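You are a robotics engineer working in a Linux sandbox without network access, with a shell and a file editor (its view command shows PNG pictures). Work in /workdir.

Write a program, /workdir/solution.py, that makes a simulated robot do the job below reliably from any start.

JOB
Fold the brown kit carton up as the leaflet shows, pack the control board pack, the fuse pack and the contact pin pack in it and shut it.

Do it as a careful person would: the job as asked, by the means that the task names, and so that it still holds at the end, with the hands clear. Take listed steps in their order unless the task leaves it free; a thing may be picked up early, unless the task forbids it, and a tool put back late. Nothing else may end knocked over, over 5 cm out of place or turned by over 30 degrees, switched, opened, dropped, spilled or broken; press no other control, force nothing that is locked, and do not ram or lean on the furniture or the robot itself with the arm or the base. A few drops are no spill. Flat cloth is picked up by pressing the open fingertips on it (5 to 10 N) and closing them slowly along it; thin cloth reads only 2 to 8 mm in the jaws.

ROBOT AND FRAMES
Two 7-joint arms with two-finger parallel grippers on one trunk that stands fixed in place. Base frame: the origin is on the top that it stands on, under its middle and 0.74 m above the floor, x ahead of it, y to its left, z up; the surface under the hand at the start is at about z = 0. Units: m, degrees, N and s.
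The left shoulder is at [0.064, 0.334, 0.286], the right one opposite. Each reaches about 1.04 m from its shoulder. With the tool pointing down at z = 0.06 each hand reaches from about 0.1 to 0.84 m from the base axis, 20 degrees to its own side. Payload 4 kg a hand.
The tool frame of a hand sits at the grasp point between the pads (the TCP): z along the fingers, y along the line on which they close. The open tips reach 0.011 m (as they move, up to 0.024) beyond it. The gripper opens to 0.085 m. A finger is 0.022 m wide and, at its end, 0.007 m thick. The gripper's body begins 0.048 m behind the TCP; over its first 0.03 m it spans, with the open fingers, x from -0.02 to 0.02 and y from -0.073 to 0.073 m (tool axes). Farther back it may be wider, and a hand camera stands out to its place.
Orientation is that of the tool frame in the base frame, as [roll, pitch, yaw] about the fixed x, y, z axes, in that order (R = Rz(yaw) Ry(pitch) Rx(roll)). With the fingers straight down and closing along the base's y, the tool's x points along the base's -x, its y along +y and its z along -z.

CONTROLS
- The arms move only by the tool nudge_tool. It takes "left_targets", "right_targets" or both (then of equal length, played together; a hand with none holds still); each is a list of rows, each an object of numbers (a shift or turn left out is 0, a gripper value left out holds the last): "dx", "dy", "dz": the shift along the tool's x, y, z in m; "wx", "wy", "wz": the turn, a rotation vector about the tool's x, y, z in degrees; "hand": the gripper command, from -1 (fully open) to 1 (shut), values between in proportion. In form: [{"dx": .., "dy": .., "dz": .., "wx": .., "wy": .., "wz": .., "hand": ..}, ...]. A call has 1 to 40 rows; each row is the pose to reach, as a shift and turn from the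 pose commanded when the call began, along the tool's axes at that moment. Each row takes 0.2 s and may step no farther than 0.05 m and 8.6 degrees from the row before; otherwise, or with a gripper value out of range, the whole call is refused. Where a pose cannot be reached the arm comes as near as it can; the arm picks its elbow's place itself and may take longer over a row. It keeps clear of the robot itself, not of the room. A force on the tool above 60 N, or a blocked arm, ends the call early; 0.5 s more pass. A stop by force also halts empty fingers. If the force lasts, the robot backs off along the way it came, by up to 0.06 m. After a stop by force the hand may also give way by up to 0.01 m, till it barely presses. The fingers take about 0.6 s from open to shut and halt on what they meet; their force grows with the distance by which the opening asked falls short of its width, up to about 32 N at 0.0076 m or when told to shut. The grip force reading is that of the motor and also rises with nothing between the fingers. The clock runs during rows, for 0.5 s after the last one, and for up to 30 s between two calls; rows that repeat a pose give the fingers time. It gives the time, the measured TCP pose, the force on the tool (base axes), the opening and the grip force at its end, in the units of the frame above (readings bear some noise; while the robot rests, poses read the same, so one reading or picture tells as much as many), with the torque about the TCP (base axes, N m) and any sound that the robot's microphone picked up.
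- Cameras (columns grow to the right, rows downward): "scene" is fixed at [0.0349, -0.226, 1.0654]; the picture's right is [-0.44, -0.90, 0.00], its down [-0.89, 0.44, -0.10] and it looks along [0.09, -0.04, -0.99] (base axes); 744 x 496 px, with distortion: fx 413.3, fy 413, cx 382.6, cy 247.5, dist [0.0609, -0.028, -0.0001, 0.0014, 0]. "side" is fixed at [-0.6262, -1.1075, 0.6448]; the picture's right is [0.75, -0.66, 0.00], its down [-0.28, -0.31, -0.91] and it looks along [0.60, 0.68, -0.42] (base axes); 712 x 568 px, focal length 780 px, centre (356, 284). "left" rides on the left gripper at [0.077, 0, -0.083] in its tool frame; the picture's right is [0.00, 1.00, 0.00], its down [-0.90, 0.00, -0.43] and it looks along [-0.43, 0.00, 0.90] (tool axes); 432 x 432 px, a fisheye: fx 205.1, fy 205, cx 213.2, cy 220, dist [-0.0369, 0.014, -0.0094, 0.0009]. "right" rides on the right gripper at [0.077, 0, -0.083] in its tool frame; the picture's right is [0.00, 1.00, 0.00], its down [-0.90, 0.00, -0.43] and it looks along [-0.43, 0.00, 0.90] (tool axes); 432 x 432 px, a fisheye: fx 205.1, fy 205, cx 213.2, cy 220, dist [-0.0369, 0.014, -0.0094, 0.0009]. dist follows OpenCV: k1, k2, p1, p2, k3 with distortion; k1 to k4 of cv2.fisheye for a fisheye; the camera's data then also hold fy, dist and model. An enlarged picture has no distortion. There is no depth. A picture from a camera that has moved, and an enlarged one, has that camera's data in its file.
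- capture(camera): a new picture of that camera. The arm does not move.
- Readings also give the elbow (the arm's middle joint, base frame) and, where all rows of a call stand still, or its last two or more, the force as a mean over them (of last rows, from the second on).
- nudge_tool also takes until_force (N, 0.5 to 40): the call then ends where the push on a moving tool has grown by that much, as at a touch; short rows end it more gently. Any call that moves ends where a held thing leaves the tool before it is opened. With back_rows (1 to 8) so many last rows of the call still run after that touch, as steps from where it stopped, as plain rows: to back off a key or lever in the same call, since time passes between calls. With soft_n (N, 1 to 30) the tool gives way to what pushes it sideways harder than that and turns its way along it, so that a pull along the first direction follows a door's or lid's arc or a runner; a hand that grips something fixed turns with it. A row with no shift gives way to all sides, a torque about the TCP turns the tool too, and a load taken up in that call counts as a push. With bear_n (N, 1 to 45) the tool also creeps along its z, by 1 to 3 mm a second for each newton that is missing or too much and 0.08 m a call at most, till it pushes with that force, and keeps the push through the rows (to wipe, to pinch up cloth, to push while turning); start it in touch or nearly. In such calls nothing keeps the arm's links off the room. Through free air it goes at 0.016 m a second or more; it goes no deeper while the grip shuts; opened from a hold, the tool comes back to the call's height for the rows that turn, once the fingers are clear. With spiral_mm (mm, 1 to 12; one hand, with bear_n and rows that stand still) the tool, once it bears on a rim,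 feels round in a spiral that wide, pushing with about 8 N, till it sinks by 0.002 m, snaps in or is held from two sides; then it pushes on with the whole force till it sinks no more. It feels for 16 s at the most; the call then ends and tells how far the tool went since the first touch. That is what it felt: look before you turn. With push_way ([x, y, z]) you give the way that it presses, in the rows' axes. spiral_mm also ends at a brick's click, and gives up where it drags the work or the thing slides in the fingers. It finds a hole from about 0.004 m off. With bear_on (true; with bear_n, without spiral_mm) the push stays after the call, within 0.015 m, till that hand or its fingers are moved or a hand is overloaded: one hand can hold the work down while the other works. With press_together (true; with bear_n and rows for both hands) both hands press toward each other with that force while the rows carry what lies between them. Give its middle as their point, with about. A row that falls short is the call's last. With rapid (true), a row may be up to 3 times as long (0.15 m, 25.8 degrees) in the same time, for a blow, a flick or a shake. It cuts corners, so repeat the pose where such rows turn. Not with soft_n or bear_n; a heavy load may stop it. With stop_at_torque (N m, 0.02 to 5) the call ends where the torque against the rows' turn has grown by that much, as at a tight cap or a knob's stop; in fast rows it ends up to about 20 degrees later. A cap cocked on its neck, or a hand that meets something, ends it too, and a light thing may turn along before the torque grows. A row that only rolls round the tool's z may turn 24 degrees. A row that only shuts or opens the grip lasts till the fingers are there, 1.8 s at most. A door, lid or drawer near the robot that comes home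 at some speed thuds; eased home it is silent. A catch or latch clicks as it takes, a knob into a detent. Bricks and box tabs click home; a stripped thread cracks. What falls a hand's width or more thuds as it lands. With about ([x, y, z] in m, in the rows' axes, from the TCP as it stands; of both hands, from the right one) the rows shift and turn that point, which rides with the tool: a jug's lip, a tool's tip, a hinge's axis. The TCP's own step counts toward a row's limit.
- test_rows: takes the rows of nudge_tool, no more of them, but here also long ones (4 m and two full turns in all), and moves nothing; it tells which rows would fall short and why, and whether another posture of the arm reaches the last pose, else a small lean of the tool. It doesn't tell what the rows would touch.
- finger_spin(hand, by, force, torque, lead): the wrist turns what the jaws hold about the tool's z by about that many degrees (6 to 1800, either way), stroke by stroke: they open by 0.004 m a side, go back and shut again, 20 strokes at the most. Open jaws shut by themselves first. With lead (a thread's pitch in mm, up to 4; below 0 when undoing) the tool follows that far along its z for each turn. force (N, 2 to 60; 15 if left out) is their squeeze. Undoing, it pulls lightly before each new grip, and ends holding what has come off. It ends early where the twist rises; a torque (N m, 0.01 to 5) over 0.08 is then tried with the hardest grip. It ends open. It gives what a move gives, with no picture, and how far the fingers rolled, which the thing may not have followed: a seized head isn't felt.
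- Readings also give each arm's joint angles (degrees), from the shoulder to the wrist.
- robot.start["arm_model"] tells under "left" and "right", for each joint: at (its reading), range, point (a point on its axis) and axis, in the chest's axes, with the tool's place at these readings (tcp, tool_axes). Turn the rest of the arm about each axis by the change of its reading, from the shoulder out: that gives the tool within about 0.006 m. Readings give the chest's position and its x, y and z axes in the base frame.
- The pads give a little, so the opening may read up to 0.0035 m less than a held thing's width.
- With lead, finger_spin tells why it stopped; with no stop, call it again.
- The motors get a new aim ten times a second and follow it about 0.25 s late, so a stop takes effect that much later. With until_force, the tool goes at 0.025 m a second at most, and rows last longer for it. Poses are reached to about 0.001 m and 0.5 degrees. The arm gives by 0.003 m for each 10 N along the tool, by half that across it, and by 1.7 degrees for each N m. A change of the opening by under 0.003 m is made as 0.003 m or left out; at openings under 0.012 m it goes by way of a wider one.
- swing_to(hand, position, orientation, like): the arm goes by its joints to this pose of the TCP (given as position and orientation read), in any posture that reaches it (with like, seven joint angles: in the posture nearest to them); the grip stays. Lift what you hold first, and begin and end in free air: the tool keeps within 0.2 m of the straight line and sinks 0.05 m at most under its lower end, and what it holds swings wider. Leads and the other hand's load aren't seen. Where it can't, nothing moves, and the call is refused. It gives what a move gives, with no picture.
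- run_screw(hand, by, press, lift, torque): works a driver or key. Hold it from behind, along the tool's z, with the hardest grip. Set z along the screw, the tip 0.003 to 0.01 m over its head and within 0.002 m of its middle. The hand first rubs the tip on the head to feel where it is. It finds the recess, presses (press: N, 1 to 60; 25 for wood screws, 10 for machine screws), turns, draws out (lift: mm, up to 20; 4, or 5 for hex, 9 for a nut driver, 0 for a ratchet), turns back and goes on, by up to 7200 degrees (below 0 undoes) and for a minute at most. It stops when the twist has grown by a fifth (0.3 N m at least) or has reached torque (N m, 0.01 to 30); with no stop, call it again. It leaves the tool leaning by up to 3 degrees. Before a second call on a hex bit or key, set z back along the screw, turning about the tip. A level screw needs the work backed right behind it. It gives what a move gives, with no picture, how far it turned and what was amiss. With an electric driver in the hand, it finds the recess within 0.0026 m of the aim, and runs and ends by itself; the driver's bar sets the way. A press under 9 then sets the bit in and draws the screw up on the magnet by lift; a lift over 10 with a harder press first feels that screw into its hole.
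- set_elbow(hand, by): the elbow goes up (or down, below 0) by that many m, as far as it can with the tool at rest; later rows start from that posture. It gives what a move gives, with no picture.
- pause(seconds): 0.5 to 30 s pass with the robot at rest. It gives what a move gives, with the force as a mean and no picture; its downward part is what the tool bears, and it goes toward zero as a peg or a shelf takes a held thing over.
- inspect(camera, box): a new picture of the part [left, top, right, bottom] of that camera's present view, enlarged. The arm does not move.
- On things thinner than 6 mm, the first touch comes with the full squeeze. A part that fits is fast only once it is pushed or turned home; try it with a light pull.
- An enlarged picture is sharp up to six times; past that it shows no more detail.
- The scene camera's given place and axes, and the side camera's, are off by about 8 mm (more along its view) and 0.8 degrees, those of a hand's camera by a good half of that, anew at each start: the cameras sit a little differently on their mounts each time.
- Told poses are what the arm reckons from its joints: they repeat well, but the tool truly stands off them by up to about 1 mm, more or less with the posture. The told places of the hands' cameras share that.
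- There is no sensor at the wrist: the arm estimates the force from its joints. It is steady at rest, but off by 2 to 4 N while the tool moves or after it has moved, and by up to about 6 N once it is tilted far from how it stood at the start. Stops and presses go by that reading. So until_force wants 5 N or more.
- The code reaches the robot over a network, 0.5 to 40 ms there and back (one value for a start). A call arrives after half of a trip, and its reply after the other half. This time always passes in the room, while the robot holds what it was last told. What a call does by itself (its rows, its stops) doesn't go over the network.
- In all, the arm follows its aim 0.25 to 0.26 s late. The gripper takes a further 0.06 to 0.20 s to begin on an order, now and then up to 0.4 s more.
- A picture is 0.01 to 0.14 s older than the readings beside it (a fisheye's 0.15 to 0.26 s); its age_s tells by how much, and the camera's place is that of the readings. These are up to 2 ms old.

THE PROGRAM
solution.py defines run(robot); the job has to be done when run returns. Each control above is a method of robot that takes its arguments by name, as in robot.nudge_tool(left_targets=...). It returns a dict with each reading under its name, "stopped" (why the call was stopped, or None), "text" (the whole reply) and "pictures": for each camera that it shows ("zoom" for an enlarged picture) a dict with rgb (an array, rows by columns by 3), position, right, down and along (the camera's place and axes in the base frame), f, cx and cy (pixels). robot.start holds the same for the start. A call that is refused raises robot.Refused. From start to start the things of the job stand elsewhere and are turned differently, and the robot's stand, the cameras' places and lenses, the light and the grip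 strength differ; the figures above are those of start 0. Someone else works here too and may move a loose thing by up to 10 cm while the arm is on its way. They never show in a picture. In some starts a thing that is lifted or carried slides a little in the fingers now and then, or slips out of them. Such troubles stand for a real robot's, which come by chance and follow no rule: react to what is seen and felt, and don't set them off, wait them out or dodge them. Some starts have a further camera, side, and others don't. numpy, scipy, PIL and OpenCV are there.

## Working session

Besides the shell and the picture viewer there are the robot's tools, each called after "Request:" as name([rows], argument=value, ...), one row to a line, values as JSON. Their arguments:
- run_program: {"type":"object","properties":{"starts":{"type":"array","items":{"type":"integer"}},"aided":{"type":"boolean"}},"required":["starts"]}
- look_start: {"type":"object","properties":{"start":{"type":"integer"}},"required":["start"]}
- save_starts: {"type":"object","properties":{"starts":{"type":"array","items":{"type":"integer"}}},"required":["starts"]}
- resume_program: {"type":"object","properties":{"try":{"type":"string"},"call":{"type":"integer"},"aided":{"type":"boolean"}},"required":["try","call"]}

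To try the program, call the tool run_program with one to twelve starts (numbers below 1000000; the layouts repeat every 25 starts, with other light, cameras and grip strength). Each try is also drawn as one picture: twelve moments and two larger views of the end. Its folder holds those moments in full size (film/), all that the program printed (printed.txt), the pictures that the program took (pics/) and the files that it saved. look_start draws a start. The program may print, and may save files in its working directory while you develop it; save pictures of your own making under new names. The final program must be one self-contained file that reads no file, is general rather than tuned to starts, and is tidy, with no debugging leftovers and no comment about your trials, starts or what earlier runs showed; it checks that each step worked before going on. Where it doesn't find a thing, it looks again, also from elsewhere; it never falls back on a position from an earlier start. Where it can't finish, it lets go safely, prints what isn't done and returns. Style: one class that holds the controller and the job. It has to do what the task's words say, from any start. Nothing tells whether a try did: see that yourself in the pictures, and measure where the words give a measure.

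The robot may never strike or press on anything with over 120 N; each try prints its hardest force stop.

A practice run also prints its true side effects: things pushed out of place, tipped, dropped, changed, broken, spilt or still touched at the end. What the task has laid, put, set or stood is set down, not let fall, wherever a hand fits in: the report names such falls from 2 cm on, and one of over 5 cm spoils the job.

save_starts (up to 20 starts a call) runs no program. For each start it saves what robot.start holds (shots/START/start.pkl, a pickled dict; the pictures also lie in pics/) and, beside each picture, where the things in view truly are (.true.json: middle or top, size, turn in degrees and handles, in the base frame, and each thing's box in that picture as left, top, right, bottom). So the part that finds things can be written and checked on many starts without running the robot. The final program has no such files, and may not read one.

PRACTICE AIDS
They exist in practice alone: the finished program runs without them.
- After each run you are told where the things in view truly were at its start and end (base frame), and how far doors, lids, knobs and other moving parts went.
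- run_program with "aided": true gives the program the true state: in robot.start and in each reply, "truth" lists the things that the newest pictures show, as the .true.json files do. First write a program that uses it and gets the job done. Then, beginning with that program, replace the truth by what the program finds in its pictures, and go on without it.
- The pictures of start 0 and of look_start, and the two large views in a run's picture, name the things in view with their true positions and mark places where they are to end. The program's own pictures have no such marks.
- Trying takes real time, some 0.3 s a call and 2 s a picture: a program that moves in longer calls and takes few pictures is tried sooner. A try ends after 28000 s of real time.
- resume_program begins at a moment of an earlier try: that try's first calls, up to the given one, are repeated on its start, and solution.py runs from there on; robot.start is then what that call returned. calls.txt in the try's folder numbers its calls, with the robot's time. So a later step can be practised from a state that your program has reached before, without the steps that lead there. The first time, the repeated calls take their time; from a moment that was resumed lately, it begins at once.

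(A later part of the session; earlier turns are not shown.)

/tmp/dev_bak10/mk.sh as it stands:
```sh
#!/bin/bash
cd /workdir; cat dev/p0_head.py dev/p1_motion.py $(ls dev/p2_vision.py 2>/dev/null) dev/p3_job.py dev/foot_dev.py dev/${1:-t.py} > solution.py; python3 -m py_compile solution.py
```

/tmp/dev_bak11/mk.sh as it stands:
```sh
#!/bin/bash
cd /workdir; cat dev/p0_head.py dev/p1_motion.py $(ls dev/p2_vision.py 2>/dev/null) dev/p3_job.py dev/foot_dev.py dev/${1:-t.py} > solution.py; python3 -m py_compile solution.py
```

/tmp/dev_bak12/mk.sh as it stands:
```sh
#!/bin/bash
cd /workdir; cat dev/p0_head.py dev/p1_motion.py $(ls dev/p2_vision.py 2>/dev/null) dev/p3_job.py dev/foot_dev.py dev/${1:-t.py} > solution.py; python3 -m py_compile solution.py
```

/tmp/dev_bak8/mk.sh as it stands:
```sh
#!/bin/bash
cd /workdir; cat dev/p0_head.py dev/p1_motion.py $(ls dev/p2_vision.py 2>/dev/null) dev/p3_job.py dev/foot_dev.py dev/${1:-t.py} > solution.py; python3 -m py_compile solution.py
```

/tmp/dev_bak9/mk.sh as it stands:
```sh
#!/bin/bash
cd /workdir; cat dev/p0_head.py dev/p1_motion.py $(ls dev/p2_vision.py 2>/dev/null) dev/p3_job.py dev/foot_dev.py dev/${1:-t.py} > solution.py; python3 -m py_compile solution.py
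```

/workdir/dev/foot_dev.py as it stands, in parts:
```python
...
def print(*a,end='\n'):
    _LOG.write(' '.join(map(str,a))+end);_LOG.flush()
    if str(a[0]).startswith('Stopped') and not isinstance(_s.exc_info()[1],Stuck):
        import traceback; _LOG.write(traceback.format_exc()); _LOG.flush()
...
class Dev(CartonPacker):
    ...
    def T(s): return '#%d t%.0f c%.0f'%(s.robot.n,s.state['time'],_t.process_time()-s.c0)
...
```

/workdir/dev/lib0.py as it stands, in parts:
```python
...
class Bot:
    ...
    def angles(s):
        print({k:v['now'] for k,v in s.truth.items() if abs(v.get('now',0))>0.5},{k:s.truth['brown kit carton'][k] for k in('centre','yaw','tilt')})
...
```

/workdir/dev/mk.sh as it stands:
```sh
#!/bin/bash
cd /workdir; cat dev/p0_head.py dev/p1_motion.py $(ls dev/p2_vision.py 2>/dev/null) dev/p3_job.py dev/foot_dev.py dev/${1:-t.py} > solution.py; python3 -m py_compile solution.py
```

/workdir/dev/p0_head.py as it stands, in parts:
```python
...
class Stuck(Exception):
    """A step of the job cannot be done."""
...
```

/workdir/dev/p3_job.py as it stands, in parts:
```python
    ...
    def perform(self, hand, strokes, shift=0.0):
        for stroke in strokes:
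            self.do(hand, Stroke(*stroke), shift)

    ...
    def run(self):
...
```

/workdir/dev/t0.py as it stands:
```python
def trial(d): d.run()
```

```bash
cd /workdir/dev; cat fake.py
```

```text
# offline stand-in: kinematics only, for checking the planner
import sys,os; sys.path.insert(0,'/workdir/dev'); os.chdir('/tmp')
from common import *
src=open(os.environ.get('SOL','/workdir/solution.py')).read(); G={}; exec(compile(src,'solution.py','exec'),G); globals().update({k:v for k,v in G.items() if k not in('print','project','run')})
import builtins; G['print']=builtins.print
class Fake:
    class Refused(Exception): pass
    def __init__(s,i):
        s.start=start(i); s.T=truth(i); s.start['truth']=s.tr(); s.k=CartonPacker(s); s.q={h:s.k.joints(h) for h in HANDS}; s.cmd={h:s.k.aim[h].pose for h in HANDS}; s.w={h:.085 for h in HANDS}; s.t=0
    def tr(s): return [dict(t) for t in s.T.values()]
    def reply(s,text=''):
        r=dict(stopped=None,text=text,time=s.t,truth=s.tr(),pictures=s.start['pictures'])
        for h in HANDS:
            T=s.cmd[h].copy(); low=tip_of(Step(T,s.w[h]))[2]+tip_corner(T[:3,:3],-UP)[2]
            if low<-0.004: T[2,3]+=0.003-low
            r.update({h+'_position':T[:3,3].tolist(),h+'_orientation':Rotation.from_matrix(T[:3,:3]).as_euler('xyz',degrees=True).tolist(),h+'_force':[0,0,0],h+'_grip_width':s.w[h],h+'_joint angles':np.degrees(s.q[h]).round(1).tolist()})
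        return r
    def nudge_tool(s,**a):
        text=''
        for h in HANDS:
            C=s.cmd[h]
            for r in a.get(h+'_targets',[]):
                T=C@frame(Rotation.from_rotvec([r['wx'],r['wy'],r['wz']],degrees=True).as_matrix(),[r['dx'],r['dy'],r['dz']])
                q,m=s.k.inverse(h,s.q[h][None],T[None],4); s.q[h]=q[0]; s.cmd[h]=T; s.w[h]=(1-r['hand'])/2*WIDE
                if m[0]>0.003: text='out of reach'; break
        s.t+=0.5+0.2*max(len(a.get(h+'_targets',[])) for h in HANDS)
        return s.reply(text)
    def swing_to(s,hand,position,orientation,like):
        s.t+=0.7+np.abs(np.radians(like)-s.q[hand]).max(); s.q[hand]=np.radians(like); s.cmd[hand]=s.k.forward(hand,s.q[hand])[0]; return s.reply()
    def capture(s,**a): return s.reply()
    inspect=pause=capture
class FakeDev(G['Dev']):
    def lag(s,h):
        f=sys._getframe(1); n=f.f_code.co_name; L=f.f_locals
        return (L['depth']*UP*.9 if 'early' in L else .006*UP) if n=='pin' else (L['wanted']*L['out'] if 'wanted' in L else .003*UP) if n=='lift' else .003*UP if n=='drag' else np.zeros(3)
    def measured(s,h):
        m=super().measured(h); f=sys._getframe(1)
        return Step(m.pose,m.width+.008) if f.f_code.co_name in('pick','holds') else m
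    def note(s,r): s.state=r; s.sounds.append('click'); return r
    def zoom(s,*a): pass
    def save(s): pass
    def look(s,*c): return []
    def track(s,*a,**k): s.update_obstacles()
    def track_leaflet(s,last):
        s.leaflet=toward(s.leaflet,last,min(1,0.014/max(1e-6,np.linalg.norm((last-s.leaflet)[:2,3])))); s.update_obstacles(); print('leaflet',s.leaflet[:2,3].round(3))
    def find_pack(s,n,v): return True
    def find_leaflet(s,*a): return (s.leaflet,1) if not a[0] else super().find_leaflet(*a)
    def survey(s):
        T=s.robot.r.T; s.seen=T; s.carton,_=s.true_state(); s.clear_view()
        def put(t): return on_table(*t['centre'][:2],t['yaw'])
        i=s.robot.r.i
        for j in range(i%25,200,25):
            if os.path.exists('/workdir/shots/%d'%j): T={**truth(j),**T}
        s.packs={n:put(T[n]) for n in PACKS if n in T}
        V=[s.view_of('scene',s.robot.start['pictures']['scene'])]; s.map_table(V)
        cl=[np.zeros((0,3))]; away=np.ones(MAP.shape[:2],bool)
        for n,t in T.items():
            if 'size' not in t or 'carton' in n or n=='inside' or n in PACKS: continue
            x,y,z=t['size']; P=apply(put(t),fill(rectangle(x,y,0.02),0.005)); away[cells(P)]=False
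            if n=='leaflet':
                p=on_table(t['centre'][0]+float(os.environ.get('PUSH',0)),t['centre'][1]+float(os.environ.get('PUSHY',0)),float(os.environ.get('YAW',t['yaw']+90))); s.leaflet=s.leaflet_home=shifted(p,*(-.0965*p[:2,0]),0)
                s.wall=(np.array([1.,0,0]),{10:.53,20:.58}.get(i%25,.625))
            else: cl.append(P[::4])
        for x,y in((0,0),(.064,.334),(.064,-.334)): away[np.linalg.norm(MAP[...,:2]-(x,y),axis=-1)<.06]=False
        s.clutter=np.concatenate(cl); s.open=distance_in(away); s.update_obstacles()
        print('start',s.carton[:2,3].round(2),'%.0f'%np.degrees(s.carton[1,0]),'side',np.sign(s.lengthwise[1]),{n.split()[-2]:p[:2,3].round(2).tolist() for n,p in s.packs.items()})
    def stage(s,plan,pin):
        s.costs=getattr(s,'costs','')+' %s:%.1f'%(''.join(w[0] for w in s.now.split()),plan.cost+(pin.cost if pin else 0))
        if os.environ.get('V'): return super().stage(plan,pin)
        return CartonPacker.stage(s,plan,pin)
    def folds(s):
        F=super().folds()
        if os.environ.get('ORDER'): F=[F[k] for k in (0,2,3,1,4,5)]+F[6:]
        return F
    def shut(s,*a): CartonPacker.shut(s,*a)
    def run(s):
        super().run(); print(getattr(s,'costs','')); print('END carton',s.carton[:2,3].round(3),'mount gap %.3f'%s.mount_gap(s.carton_points()),'leaflet off %.3f'%apart(s.leaflet,s.leaflet_home))
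G['Dev']=FakeDev
if __name__=='__main__':
    for i in eval(sys.argv[1]):
        print('-----',i); f=Fake(i); f.i=i; G['run'](f); sys.stdout.flush()
```

```bash
cd /workdir/dev; sed -n 345,460p p3_job.py; sed -n 855,960p p3_job.py
```

```text
    # ------------------------------------------------------------------ the back wall and the lid

    def lid_works(self, _):
        """A hand pinches a wing and swings back wall and lid up, leaning away from the flap as it goes.

        The lid runs a little ahead, so that the twist of the pinch cannot snap its crease through backward.
        """
        moves, out, backs = [], self.lengthwise, np.linspace(self.angles["back"], 92, 16)
        path = np.column_stack([backs, np.interp(backs, backs[[0, 2, -3, -1]], (self.angles["lid"], 15, 15, 5))])
        flaps = [apply(self.carton @ panel_pose("flap", {**self.angles, "back": back, "lid": lid}), SURFACES["flap"]) for back, lid in path]
        for side, hand, sign, first, last in product((1, -1), HANDS, (1, -1), (20, 0, -20), (-48, -60)):
            def holding(back, lid, width=0.0):
                axes = tool_axes(sign * self.across, np.interp(back + lid, (0, 100), (first, last)) * out)
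                pose = self.carton @ panel_pose("lid", {"back": back, "lid": lid})
                return tip_at(apply(pose, (side * 0.086, 0.182, 0.026)) + 0.012 * axes[:, 2], axes, width)

            down, arc, free = holding(*path[0], 0.03), [holding(*pair) for pair in path], holding(84, 4, 0.02)
            if min(hand_gap([step], flap) for step, flap in zip(arc[::3], flaps[::3])) > 0.007:
                moves.append(move_of(hand, [
                    ([moved(down, 0.07 * UP), down], 0.025), (arc[:1], 0.01), (arc[1:], 0.015, 5), ([holding(84, 4)], 0.02),
                    ([free], 0.01), ([moved(free, -0.05 * free.pose[:3, 2])], 0.025)], 1.5 - (first + 48) / 50 - (last + 48) / 40))
        raised = self.carton_points(angles={**self.angles, "back": 94, "lid": 7}, without=[name for name in PANELS if name not in LID[1:]])
        on_floor = self.pins(*((u, v, 0) for u in (-0.05, 0, 0.05) for v in (-0.04, -0.015)))
        return [Work(moves, [pin for pin in on_floor if hand_gap(pin.steps[-1:], raised) > 0.008], LID),
                Work(moves, self.rim_pins((0, -0.045, 0.045)), LID, True)]

    def shut_work(self, u):
        """One open finger carries the lid over, drawing it forward, which keeps the back wall up.
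        Then the hand slides back till its other finger stands behind the back wall, and presses the lid home."""
        moves, out, now = [], self.lengthwise, (self.angles["back"], self.angles["lid"])

        def on_lid(back, lid, reach):
            pose = self.carton @ panel_pose("lid", {"back": back, "lid": lid})
            return apply(pose, PANELS["lid"].crease + (u, reach, -CARD / 2)), pose[:3, 2]

        for hand, sign, slant in product(HANDS, (1, -1), (0, 13, 24)):
            def leaning(degrees):
                return self.slanted(tool_axes(sign * out, degrees * out), slant)

            def pressing(lid, reach, lean, back=90):
                point, push = on_lid(back, lid, reach)
                return tip_at(point - open_tip(leaning(lean), -out, push), leaning(lean), WIDE)

            def caging(lid, lean, gap=0.0):
                step, along = pressing(lid, 0.08, lean), on_lid(90, lid, 1)[0] - on_lid(90, lid, 0)[0]
                rear = tip_of(step) + WIDE / 2 * sign * step.pose[:3, 1] - self.at(0, 0.0785 + gap)
                return moved(step, -along * (rear @ out) / (along @ out))

            axes, over, (back, lid) = leaning(19), [], np.clip(now, (0, 8), (85, 50))
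            if sum(now) < 75:
                over = [tip_at(on_lid(*angles, 0.1446)[0] + below * axes[:, 2] + (WIDE / 2 + 0.0115) * sign * axes[:, 1], axes, WIDE)
                        for *angles, below in np.linspace((now[0] - 10, now[1], 0.034), (84, 8, 0.026), 7)]
                over, back = [moved(step, max(0.0, 0.024 - tip_of(step)[2]) * UP) for step in over], 90
            if self.setbacks or not -25 < now[1] < 15:      # once bent, the lid gives before the back wall does, unless pushed at its root
                places = [*np.linspace((lid, 0.006, 19, back - 8), (lid, 0.012, 19, 90), 4),
                          *np.linspace((lid, 0.02, 19, 90), (52, 0.06, 19, 90), 5), (52, 0.09, 19), (52, 0.115, 19)]
            else:
                places = [(lid, 0.115, 19) for lid in (15, 25, 35, 43, 50)]
            over += [pressing(*place) for place in places]
            start = moved(over[0], 0.034 * out)
            moves.append(move_of(hand, [
                ([moved(start, 0.06 * UP), start], 0.025), (over, 0.012), ([pressing(lid, 0.115, 19) for lid in (58, 65)], 0.012),
                ([caging(65, 19, 0.009), caging(65, 31, 0.009), caging(64, 31)], 0.006),
                ([caging(68, 29), caging(73, 27), caging(78, 24)], 0.004), ([moved(caging(83, 22), -0.003 * out)], 0.003),
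                ([moved(step, -0.005 * out) for step in (caging(87, 19), caging(91.5, 17))], 0.004, 4),
                ([moved(caging(86, 17), height * UP) for height in (0, 0.08)], 0.008)], (slant / 20) ** 2 + 8 * abs(u)))
        return Work(moves, self.rim_pins((u,)), LID, True)

    def shut_works(self, _):
        return (self.shut_work(u) for u in (0.03, 0, 0.045))

    def tuck_steps(self, u, pinning, farther):
        """The pinning hand leaves the rim, folds the flap in with the edge of its fingertips, goes down with it
        and draws back. It goes a little farther than the flap, since both hands give."""
        lean = np.degrees(np.arctan2(pinning[:, 2] @ self.lengthwise, -pinning[2, 2]))
        axes = turn(np.cross(UP, self.lengthwise), lean - 13) @ pinning

        def on_flap(lid, flap, reach, beyond):
            pose = self.carton @ panel_pose("flap", {"back": 90, "lid": lid, "flap": flap})
            return self.corner_at(apply(pose, PANELS["flap"].crease + (u, reach, -CARD / 2)) + beyond * self.lengthwise, axes)

        arc = [on_flap(*place) for place in np.linspace((64, self.angles["flap"] - 8, 0.033, 0), (64, 102, 0.025, farther), 10)]
        down = [on_flap(lid, 102, reach, farther) for lid, reach in ((68, 0.024), (73, 0.023), (78, 0.021))]
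        return ([self.corner_at(self.at(u, -0.082, 0.058), pinning), self.corner_at(self.at(u, -0.108, 0.075), pinning)],
                [self.corner_at(self.at(u, -0.102, 0.118), axes), moved(arc[0], -0.008 * axes[:, 2])], arc, down,
                [moved(down[-1], -0.02 * self.lengthwise + 0.004 * UP), moved(down[-1], -0.05 * self.lengthwise + 0.05 * UP)])

    def shut(self, _, move):
        """Once the carton is free, the finger behind it pushes it on a little, and so is sure to hold the back wall up.
        If the lid resists, it is let up again and the flap is folded in farther."""
        hand, (approach, over, down, cage, lower, enter, press, away) = move.hand, move.tag
        other, (u, _, _) = self.pinning
        for strokes in ([approach, over], [down]):
            self.perform(hand, strokes)
            if self.lag(hand)[2] > 0.005:
                self.perform(hand, [(over.steps[:-4:-1], over.pace)])
                raise Stuck("a wing of the lid does not go in")
        self.perform(hand, [cage])
        self.pinning, pinning = None, self.aim[other].pose[:3, :3]
        self.play({other: self.tuck_steps(u, pinning, 0)[0]}, 0.015)
        for farther in (0.005, 0.008, 0.011):
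            self.carton = shifted(self.carton, *(-0.005 * self.lengthwise[:2]), 0)
            _, reach, fold, follow, back = self.tuck_steps(u, pinning, farther)
            self.perform(hand, [(cage.steps[-1:], 0.004)])
            if (self.play({other: reach}, 0.015) and self.play({other: fold}, 0.004)
                    and self.play({hand: [self.corrected(step) for step in lower.steps], other: follow}, 0.004)
                    and self.play({other: back}, 0.01) and self.lag(hand)[2] < 0.003):
                self.perform(hand, [enter])
                if self.lag(hand)[2] < 0.004:
                    return self.perform(hand, [press, away])
        raise Stuck("the flap does not go in behind the front wall")

    # ------------------------------------------------------------------ making room

    def drag_moves(self, goal):
                return self.update_obstacles()
        raise Stuck(f"the {name} does not get to its place")

    # ------------------------------------------------------------------ the job

    def folds(self):
        """The folds in their order; the last one shuts the carton."""
        def plain(_, move):
            self.perform(move.hand, move.tag)

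        sides = [Fold(f"{end} side", self.side_works, self.lift, {f"{end} side": 89, f"{end} front ear": -32, f"{end} back ear": -32}, 78)
                 for end in ("far", "near")]
        ears = [Fold(f"{end} {which} ear", self.ear_works, plain, {f"{end} {which} ear": 85}, 55)
                for end, which in product(("far", "near"), ("front", "back"))]
        return [*sides, *ears,
                Fold("inner", self.bend_works, self.lift, {"inner": 42, "rim": 6}, 24),
                Fold("inner", self.pinch_works, plain, {"inner": 63, "rim": 4}, 45),
                Fold("front", self.front_works, self.lift, {"front": 45}, 25),
                Fold("rim", self.roll_works, self.roll, {"front": 90, "rim": 85, "inner": 95, "far side": 89, "near side": 89,
                                                         "far front ear": 90, "near front ear": 90}, 0),
                Fold("flap", self.flap_works, self.lift, {"flap": 50}, 38),
                *(Fold(f"{end} wing", self.wing_works, self.lift, {f"{end} wing": 93}, 80) for end in ("near", "far")),
                Fold("back", self.lid_works, plain, {"back": 37, "lid": -4}, 25),
                Fold("lid", self.shut_works, self.shut, {"lid": 91, "back": 88, "flap": 91}, 80)]

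    def make(self, fold):
        """Makes a fold and looks at it; makes it again if it has not taken, or if the carton slid away under the hand."""
        trouble, may_slide = "the carton does not stay in its place", fold.name in (*FRONT, *LID[:2])
        for _ in range(6):
            plan, pin = self.make_room(fold)
            before, finished = self.angles, False
            try:
                if not self.stage(plan, pin):
                    self.unpin()
                    continue
                staged = self.carton
                fold.play(fold.name, plan.move)
                self.angles, finished, trouble = {**self.angles, **fold.after}, True, f"the {fold.name} does not stay folded"
            except Stuck as reason:
                trouble = str(reason)
                if self.aim[plan.move.hand].width < plan.move.steps[0].width:
                    self.grip(plan.move.hand, 0.025)
                self.hands_off()
            self.track(folded=[name for name, angle in fold.after.items() if name in (fold.name, "lid") or abs(angle - before[name]) > 12])
            if finished and self.angles[fold.name] >= fold.least:
                if may_slide or apart(self.carton, staged) < 0.008:
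                    self.setbacks = 0
                    return
                may_slide = True
                self.unpin()
            self.setbacks += 1
        raise Stuck(trouble)

    def hands_off(self):
        """Sets down what is carried, and takes both hands up off the work."""
        if self.holds():
            now = self.measured(self.carrying)
            self.set_down(self.carrying, moved(Step(now.pose, now.width + 0.012), (0.004 - tip_of(now)[2]) * UP), np.inf)
        rise = max(0.015, 0.1 - min(tip_of(self.aim[hand])[2] for hand in HANDS))
        if not self.play({hand: [moved(self.aim[hand], rise * UP)] for hand in HANDS}):
            for hand in HANDS:
                self.rise(hand)
        self.pinning = None

    def attempt(self, steps):
        """Takes the steps (name, action) in their order; if one fails, tells what is not done. Ends with the hands off."""
        try:
            while steps:
                steps[0][1]()
                steps.pop(0)
        except Exception as reason:
            print(f"Stopped, since {reason}. Not done: {', '.join(dict(steps))}.")
        self.hands_off()

    def run(self):
        *folds, shutting = self.folds()
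        self.attempt([("finding the carton", self.survey), ("making room at the leaflet", self.set_leaflet_back),
                      ("laying the blank out", lambda: self.slide_to(self.station_for(folds[0]))),
                      *((f"folding the {fold.name}", partial(self.make, fold)) for fold in folds),
                      ("making room to shut the carton", partial(self.make_room, shutting)),
                      *((f"packing the {name}", partial(self.pack, name)) for name in PACKS),
                      ("shutting the carton", partial(self.make, shutting)), ("setting the carton clear", self.set_carton_clear)])
        self.attempt([("putting the leaflet back", self.restore_leaflet)])
```

```bash
cd /workdir/dev; export OMP_NUM_THREADS=1 OPENBLAS_NUM_THREADS=1; ./mk.sh t0.py; cp ../solution.py /tmp/sol_dev.py; (SOL=/tmp/sol_dev.py timeout 420 python3 fake.py '[10,8,11]' > /tmp/f1.txt 2>&1 &) ; (SOL=/tmp/sol_dev.py timeout 420 python3 fake.py '[20,22,0]' > /tmp/f2.txt 2>&1 &); sleep 2; grep -n "def track" -A32 p2_vision.py | head -80
```

```text
154:    def track_leaflet(self, last):
155-        """Looks for the leaflet between where it should be and where it was last seen."""
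156-        front = apply(self.leaflet, (-0.05, 0, 0))
157-        views = self.look_from(HANDS, front, range(0, 360, 45), 0.33) + self.look("scene")
158-        seeds = np.array([apply(pose, (x, y, 0)) for pose in poses_between(self.leaflet, last, 5) for x, y in product((-0.03, 0, 0.03), repeat=2)])
159-        self.leaflet = self.find_leaflet(views, seeds, turn_between(np.eye(4), self.leaflet))[0]
160-        self.update_obstacles()
161-
162-    def map_table(self, views):
163-        """Finds the table, the leaflet on it, which faces the carton, and the wall behind that.
164-
165-        Where the table is not seen bare and nothing known lies on it, it is taken to bear something low.
166-        """
167-        bare = np.zeros(MAP.shape[:2], bool)
168-        for view in views:
169-            near = np.linalg.norm(MAP[..., :2] - view.pose[:2, 3], axis=-1) < 2.2 * view.pose[2, 3]
170-            bare |= (distance_in(distance_in(near & (self.kinds_at(view, MAP) == TABLE)) < 0.012) < 0.012)
171-        corners = np.round(cv2.boxPoints(cv2.minAreaRect(np.argwhere(bare)[:, ::-1].astype(np.float32)))).astype(np.int32)
172-        self.inland = distance_in(cv2.fillConvexPoly(np.zeros(bare.shape, np.uint8), corners, 1))
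173-
174-        places, scenes = MAP[::6, ::6][self.inland[::6, ::6] > 0.02], [view for view in views if view.camera == "scene"]
175-        sides = [(places[(way * (places - self.carton[:3, 3])[:, 0] > 0.08) & (self.inland[cells(places + (0.12 * way, 0, 0))] > 0)], 90 - 90 * way)
176-                 for way in (1, -1)]
177-        rough = max((self.find_leaflet(scenes, *side) for side in sides if len(side[0])), key=lambda found: found[1])[0]
178-        self.leaflet = self.leaflet_home = self.find_leaflet(views, rough[None, :3, 3], turn_between(np.eye(4), rough))[0]
179-        corners, base = MAP[0, 0] + CELL * np.pad(corners[:, ::-1], ((0, 0), (0, 1))), apply(self.leaflet, LEAFLET_BASE)
180-        back = max(unit(corners - np.roll(corners, 1, axis=0)), key=lambda way: way @ self.leaflet[:3, 0])
181-        self.wall = (back, (np.concatenate([corners, base]) @ back).max())
182-
183-        known = distance_to(np.concatenate([self.carton_points(), base, *(self.pack_points(name) for name in self.packs)])) < 0.025
184-        taken = distance_in(distance_in(~bare & ~known & (self.inland > 0.01)) < 0.012) < 0.012
185-        self.open = np.minimum(distance_in(~taken), distance_to(base))
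186-        self.clutter = MAP[::2, ::2][(taken & (MAP[..., 0] > 0.14))[::2, ::2]] + 0.02 * UP
--
331:    def track(self, folded=()):
332-        """Looks where the carton is now; if the hands' cameras do not show that, with more and from farther away.
333-
334-        How far an open lid stands up can only be seen from afar.
335-        """
336-        expected, views = self.angles, self.look(*HANDS)
337-        seen = self.follow(views, folded)
338-        if not seen:
339-            views += self.look("scene")
340-            seen = self.follow(views, folded) or self.find_carton(views, 60) and self.follow(views, folded)
341-        if not seen or "lid" in folded and self.angles["lid"] < 80:
342-            self.angles, views = expected, self.look_from_afar()
343-            if not seen:
344-                self.find_carton(views, 60)
345-            if "lid" in folded:
346-                self.guess_lid(views)
347-            if not self.follow(views, folded) and not self.follow(views, [name for name in PANELS if self.angles.get(name, 0) > 5]):
348-                raise Stuck("the carton is not to be seen as it should be")
349-        self.update_obstacles()
350-
351-    # ------------------------------------------------------------------ the first look
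352-
353-    def clear_view(self):
354-        """Takes both arms out to their sides."""
355-        self.unpin()
356-        for hand in HANDS:
357-            self.park(hand, np.tile([0.3, 0.0, 0.5], (1, len(RADII), 1)))
358-
359-    def look_from_afar(self):
360-        self.clear_view()
361-        return self.look(*self.camera_errors)
362-
363-    def look_from(self, hands, target, yaws, height):
```

```bash
cd /workdir/dev; cat > t7.py <<'EOF'
class Dev7(Dev):
    done=False
    def shut(s,name,move):
        if s.done: return super().shut(name,move)
        s.done=True; k=int(s.pics0['scene']['position'][0]*1e4)%4
        hand,(approach,over,down,cage,lower,enter,press,away)=move.hand,move.tag
        print(s.T(),'ABORT KIND',k,'angles',s.angles['back'],s.angles['lid'])
        if k==0: return super().shut(name,move)
        s.loud=2
        try:
            if k==1: s.perform(hand,[approach,(over.steps[:-1],over.pace)])
            else:
                s.perform(hand,[approach,over]); s.perform(hand,[down])
                if k==3: s.perform(hand,[cage])
        finally: s.loud=False
        raise Stuck('forced')
Dev=Dev7
def trial(d): d.run()
EOF
./mk.sh t7.py; sleep 200; cat /tmp/f1.txt /tmp/f2.txt | cut -c1-220
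```

```text
----- 10
start [ 0.03 -0.14] 3 side -1.0 {'board': [0.18, -0.57], 'fuse': [-0.01, -0.6], 'pin': [0.0, 0.18]}
leaflet [ 0.301 -0.13 ]
leaflet [ 0.309 -0.407]
#24 t46 c6 station far side [ 0.135 -0.075] 0 
#55 t94 c14 station near side [ 0.195 -0.155] -12 
#102 t162 c23 station far back ear [ 0.165 -0.085] -12 
#126 t197 c30 station near front ear [ 0.24  -0.095] -21 
#225 t359 c58 station flap [0.195 0.025] -12 
#286 t449 c69 station far wing [0.18  0.025] -21 
#318 t498 c82 station back [ 0.27  -0.005] -21 
#345 t534 c91 station lid [ 0.21  -0.055] 0 
#367 t565 c98 low route 0.32 None [ 0.17 -0.57] [ 0.18 -0.04]
#375 t577 c99 packed board [-35. -13.]
#386 t589 c105 low route 0.32 None [-0.01 -0.6 ] [ 0.25 -0.1 ]
#396 t603 c105 packed fuse [33. 45.]
#411 t623 c106 packed pin [ 37. -20.]
leaflet [ 0.237 -0.139]
 fs:2.3 ns:2.6 ffe:1.5 fbe:3.8 nfe:1.7 nbe:1.9 i:2.5 i:2.8 f:1.0 r:3.8 f:5.6 nw:1.3 fw:3.3 b:2.3 l:5.0
END carton [ 0.124 -0.16 ] mount gap 0.032 leaflet off 0.014
#462 t715 c109 END
----- 20
start [ 0.09 -0.15] -4 side -1.0 {'board': [0.28, -0.54], 'fuse': [0.12, -0.59], 'pin': [0.07, 0.19]}
leaflet [ 0.351 -0.144]
leaflet [ 0.358 -0.349]
#22 t42 c4 station far side [ 0.21  -0.045] 0 
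#40 t64 c5 aside pin [ 0.35 -0.66]
#74 t114 c28 station near side [ 0.285 -0.045] -21 
#109 t172 c38 station far back ear [ 0.195 -0.045] 0 
#132 t209 c46 station near front ear [ 0.225 -0.035] 0 
#252 t387 c61 station near wing [0.225 0.075] 0 
#290 t440 c76 station far wing [0.15  0.075] 0 
#318 t486 c94 station back [ 0.24  -0.165] 0 
#342 t518 c96 aside board [ 0.26 -0.57]
#392 t586 c104 packed board [-35. -13.]
#403 t598 c110 low route 0.32 None [ 0.11 -0.59] [ 0.27 -0.21]
#412 t611 c111 packed fuse [33. 45.]
#421 t621 c115 low route 0.32 None [ 0.35 -0.66] [ 0.28 -0.14]
#429 t631 c116 packed pin [ 37. -20.]
leaflet [ 0.26  -0.167]
 fs:1.0 ns:2.8 ffe:0.6 fbe:2.4 nfe:3.2 nbe:1.3 i:2.5 i:0.8 f:0.8 r:3.0 f:3.6 nw:2.0 fw:4.2 b:3.6 l:3.0
END carton [ 0.139 -0.126] mount gap 0.027 leaflet off 0.014
#481 t721 c119 END
```

```bash
pkill -f fake.py; cd /workdir; tail -22 solution.py | head -5
```

```text
    except Stuck as e: print('STUCK',e)
    except Exception:
        import traceback; print(traceback.format_exc())
    print(d.T(),'END')
class Dev7(Dev):
```

Request:
run_program(starts=[210,158,170,172,175,161,169,153,164,167,171,185], aided=true)

```text
start 210: the program ran to its end; ended at 639 s after 335 calls; force stops 0; side effects: none; picture: runs/086_start210/film.png
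truly, at the start (base frame, m): brown kit carton middle [0.034, -0.142, 0.002], turned -177.0 degrees; control board pack middle [0.175, -0.568, 0.01], turned 13.0 degrees; brown kit carton inside top [0.034, -0.144, 0.003], turned -177.0 degrees; fuse pack middle [-0.006, -0.602, 0.009], turned -30.0 degrees; contact pin pack middle [0.001, 0.183, 0.009], turned -53.0 degrees; leaflet middle [0.33, -0.131, 0.133], turned -93.0 degrees; tape dispenser middle [0.43, -0.73, 0.036], turned -80.0 degrees
truly, at the end (base frame, m): brown kit carton middle [0.143, -0.056, 0.002], turned 162.0 degrees; control board pack middle [0.175, -0.568, 0.01], turned 13.0 degrees; brown kit carton inside top [0.142, -0.058, 0.003], turned 162.0 degrees; fuse pack middle [-0.006, -0.602, 0.009], turned -30.0 degrees; contact pin pack middle [0.001, 0.183, 0.009], turned -53.0 degrees; brown kit carton left front ear middle [0.228, -0.003, 0.027], turned to 81.9 degrees (shut 90.0, open 0.0); leaflet middle [0.345, -0.238, 0.133], turned -90.0 degrees; brown kit carton left back ear middle [0.181, -0.149, 0.027], turned to 84.3 degrees (shut 90.0, open 0.0); brown kit carton left side middle [0.231, -0.086, 0.026], turned to 86.4 degrees (shut 90.0, open 0.0); clipboard middle [0.364, 0.236, 0.009], turned -89.0 degrees; brown kit carton inner wall middle [0.192, 0.091, 0.002], turned to -0.0 degrees (shut 90.0, open 0.0); brown kit carton wall top middle [0.183, 0.065, 0.002], turned to 0.0 degrees (shut 90.0, open 0.0); brown kit carton front wall middle [0.175, 0.039, 0.002], turned to 0.1 degrees (shut 90.0, open 0.0); brown kit carton back wall middle [0.111, -0.152, 0.002], turned to -0.0 degrees (shut 90.0, open 0.0); brown kit carton right side middle [0.056, -0.027, 0.026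], turned to 89.3 degrees (shut 90.0, open 0.0); brown kit carton right back ear middle [0.012, -0.114, 0.025], turned to -30.5 degrees (shut 90.0, open 0.0)
truly, parts that move: brown kit carton left front ear turns from 90 (shut) to 0 (open) degrees: -0 at the start, -62 to 144.9 on the way, 81.9 at the end; brown kit carton left side turns from 90 (shut) to 0 (open) degrees: 0 at the start, 0 to 155.7 on the way, 86.4 at the end; brown kit carton left back ear turns from 90 (shut) to 0 (open) degrees: 0 at the start, -62 to 145.9 on the way, 84.3 at the end; brown kit carton front wall turns from 90 (shut) to 0 (open) degrees: -0 at the start, -0 to 0.1 on the way, 0.1 at the end; brown kit carton wall top turns from 90 (shut) to 0 (open) degrees: -0 at the start, -0 to -0 on the way, 0 at the end; brown kit carton inner wall turns from 90 (shut) to 0 (open) degrees: 0 at the start, 0 to 0 on the way, -0 at the end; brown kit carton back wall turns from 90 (shut) to 0 (open) degrees: -0 at the start, -0 to 0.2 on the way, -0 at the end; brown kit carton left lid wing turns from 90 (shut) to 0 (open) degrees: 0 at the start, 0 to 0.1 on the way, 0.1 at the end

start 158: the program ran to its end; ended at 1666 s after 1036 calls; force stops 0; side effects: none; picture: runs/086_start158/film.png
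truly, at the start (base frame, m): brown kit carton middle [0.102, -0.155, 0.002], turned -174.0 degrees; control board pack middle [0.27, -0.575, 0.01], turned 112.0 degrees; brown kit carton inside top [0.102, -0.157, 0.003], turned -174.0 degrees; fuse pack middle [0.045, -0.641, 0.009], turned -130.0 degrees; contact pin pack middle [0.229, 0.116, 0.009], turned 93.0 degrees; leaflet middle [0.386, -0.165, 0.133], turned -77.0 degrees; tape dispenser middle [0.53, -0.73, 0.036], turned -80.0 degrees; clipboard middle [0.46, 0.23, 0.009], turned -87.0 degrees; brown kit carton left side middle [0.217, -0.143, 0.002], turned to 0.0 degrees (shut 90.0, open 0.0); brown kit carton left front ear middle [0.206, -0.041, 0.002], turned to -0.0 degrees (shut 90.0, open 0.0)
truly, at the end (base frame, m): brown kit carton middle [0.193, 0.112, 0.002], turned 180.0 degrees; control board pack middle [0.159, 0.125, 0.013], turned -90.0 degrees; brown kit carton inside top [0.193, 0.11, 0.003], turned 180.0 degrees; fuse pack middle [0.227, 0.065, 0.012], turned 1.0 degrees; contact pin pack middle [0.232, 0.131, 0.012], turned 90.0 degrees; brown kit carton left lid wing middle [0.278, 0.107, 0.028], turned to 95.5 degrees (shut 90.0, open 0.0); brown kit carton left side middle [0.285, 0.112, 0.026], turned to 89.6 degrees (shut 90.0, open 0.0); brown kit carton left front ear middle [0.256, 0.185, 0.026], turned to 89.6 degrees (shut 90.0, open 0.0); brown kit carton left back ear middle [0.258, 0.038, 0.026], turned to 89.4 degrees (shut 90.0, open 0.0); brown kit carton lid middle [0.193, 0.105, 0.046], turned to 95.0 degrees (shut 90.0, open 0.0); brown kit carton wall top middle [0.193, 0.185, 0.05], turned to 85.0 degrees (shut 90.0, open 0.0); leaflet middle [0.379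, -0.164, 0.133], turned -76.0 degrees; brown kit carton inner wall middle [0.193, 0.182, 0.027], turned to 94.3 degrees (shut 90.0, open 0.0); brown kit carton lid flap middle [0.193, 0.177, 0.023], turned to 84.4 degrees (shut 90.0, open 0.0); brown kit carton front wall middle [0.193, 0.189, 0.026], turned to 89.4 degrees (shut 90.0, open 0.0); brown kit carton back wall middle [0.193, 0.034, 0.026], turned to 87.5 degrees (shut 90.0, open 0.0)
truly, parts that move: brown kit carton left side turns from 90 (shut) to 0 (open) degrees: 0 at the start, 0 to 156.6 on the way, 89.6 at the end; brown kit carton left front ear turns from 90 (shut) to 0 (open) degrees: -0 at the start, -64.7 to 146.6 on the way, 89.6 at the end; brown kit carton left lid wing turns from 90 (shut) to 0 (open) degrees: 0 at the start, 0 to 163 on the way, 95.5 at the end; brown kit carton left back ear turns from 90 (shut) to 0 (open) degrees: 0 at the start, -64.6 to 145.4 on the way, 89.4 at the end; brown kit carton inner wall turns from 90 (shut) to 0 (open) degrees: 0 at the start, 0 to 125.6 on the way, 94.3 at the end; brown kit carton wall top turns from 90 (shut) to 0 (open) degrees: -0 at the start, -0 to 87.6 on the way, 85 at the end; brown kit carton front wall turns from 90 (shut) to 0 (open) degrees: -0 at the start, -1.6 to 90.6 on the way, 89.4 at the end; brown kit carton back wall turns from 90 (shut) to 0 (open) degrees: -0 at the start, -3.6 to 90.6 on the way, 87.5 at the end

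start 170: the program ran to its end; ended at 1087 s after 668 calls; force stops 0; side effects: none; picture: runs/086_start170/film.png
truly, at the start (base frame, m): brown kit carton middle [0.087, -0.152, 0.002], turned 176.0 degrees; control board pack middle [0.275, -0.539, 0.01], turned -115.0 degrees; brown kit carton inside top [0.087, -0.153, 0.003], turned 176.0 degrees; fuse pack middle [0.118, -0.592, 0.009], turned -72.0 degrees; contact pin pack middle [0.071, 0.189, 0.009], turned -36.0 degrees; leaflet middle [0.349, -0.143, 0.133], turned -83.0 degrees; tape dispenser middle [0.48, -0.68, 0.036], turned -80.0 degrees; brown kit carton left lid wing middle [0.18, -0.357, 0.002], turned to 0.0 degrees (shut 90.0, open 0.0); brown kit carton left back ear middle [0.196, -0.259, 0.002], turned to 0.0 degrees (shut 90.0, open 0.0); brown kit carton left front ear middle [0.209, -0.057, 0.002], turned to -0.0 degrees (shut 90.0, open 0.0)
truly, at the end (base frame, m): brown kit carton middle [0.215, 0.084, 0.002], turned 177.0 degrees; control board pack middle [0.275, -0.539, 0.01], turned -115.0 degrees; brown kit carton inside top [0.215, 0.082, 0.003], turned 177.0 degrees; fuse pack middle [0.118, -0.592, 0.009], turned -72.0 degrees; contact pin pack middle [0.348, -0.66, 0.009], turned 180.0 degrees; brown kit carton right back ear middle [0.147, 0.011, 0.026], turned to 83.7 degrees (shut 90.0, open 0.0); brown kit carton wall top middle [0.219, 0.157, 0.05], turned to 86.8 degrees (shut 90.0, open 0.0); brown kit carton left back ear middle [0.276, 0.004, 0.026], turned to 84.2 degrees (shut 90.0, open 0.0); brown kit carton right side middle [0.124, 0.088, 0.026], turned to 89.0 degrees (shut 90.0, open 0.0); brown kit carton inner wall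 middle [0.219, 0.153, 0.026], turned to 92.3 degrees (shut 90.0, open 0.0); brown kit carton left side middle [0.307, 0.079, 0.026], turned to 89.1 degrees (shut 90.0, open 0.0); brown kit carton back wall middle [0.21, -0.017, 0.002], turned to 0.0 degrees (shut 90.0, open 0.0); brown kit carton front wall middle [0.219, 0.16, 0.026], turned to 89.4 degrees (shut 90.0, open 0.0); brown kit carton right front ear middle [0.157, 0.16, 0.026], turned to 89.6 degrees (shut 90.0, open 0.0); brown kit carton left front ear middle [0.282, 0.154, 0.026], turned to 89.6 degrees (shut 90.0, open 0.0); brown kit carton lid middle [0.205, -0.112, 0.002], turned to -0.0 degrees (shut 90.0, open 0.0)
truly, parts that move: brown kit carton left lid wing turns from 90 (shut) to 0 (open) degrees: 0 at the start, 0 to 0.5 on the way, 0.5 at the end; brown kit carton left back ear turns from 90 (shut) to 0 (open) degrees: 0 at the start, -60.1 to 146.4 on the way, 84.2 at the end; brown kit carton left front ear turns from 90 (shut) to 0 (open) degrees: -0 at the start, -60.2 to 143.8 on the way, 89.6 at the end; brown kit carton left side turns from 90 (shut) to 0 (open) degrees: 0 at the start, 0 to 155.2 on the way, 89.1 at the end; brown kit carton inner wall turns from 90 (shut) to 0 (open) degrees: 0 at the start, 0 to 120.5 on the way, 92.3 at the end; brown kit carton wall top turns from 90 (shut) to 0 (open) degrees: -0 at the start, -0.7 to 87.1 on the way, 86.8 at the end; brown kit carton front wall turns from 90 (shut) to 0 (open) degrees: -0 at the start, -0.7 to 90.6 on the way, 89.4 at the end; brown kit carton back wall turns from 90 (shut) to 0 (open) degrees: -0 at the start, -3.8 to 1 on the way, 0 at the end

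start 172: the program ran to its end; ended at 1622 s after 1019 calls; force stops 0; side effects: none; picture: runs/086_start172/film.png
truly, at the start (base frame, m): brown kit carton middle [0.07, -0.162, 0.002], turned -162.0 degrees; control board pack middle [0.161, -0.562, 0.01], turned -57.0 degrees; brown kit carton inside top [0.071, -0.163, 0.003], turned -162.0 degrees; fuse pack middle [0.059, -0.558, 0.009], turned -135.0 degrees; contact pin pack middle [0.023, 0.196, 0.009], turned -175.0 degrees; leaflet middle [0.396, -0.15, 0.133], turned -75.0 degrees; clipboard middle [0.46, 0.23, 0.009], turned -87.0 degrees; brown kit carton left back ear middle [0.211, -0.221, 0.002], turned to 0.0 degrees (shut 90.0, open 0.0); brown kit carton left side middle [0.18, -0.125, 0.002], turned to 0.0 degrees (shut 90.0, open 0.0)
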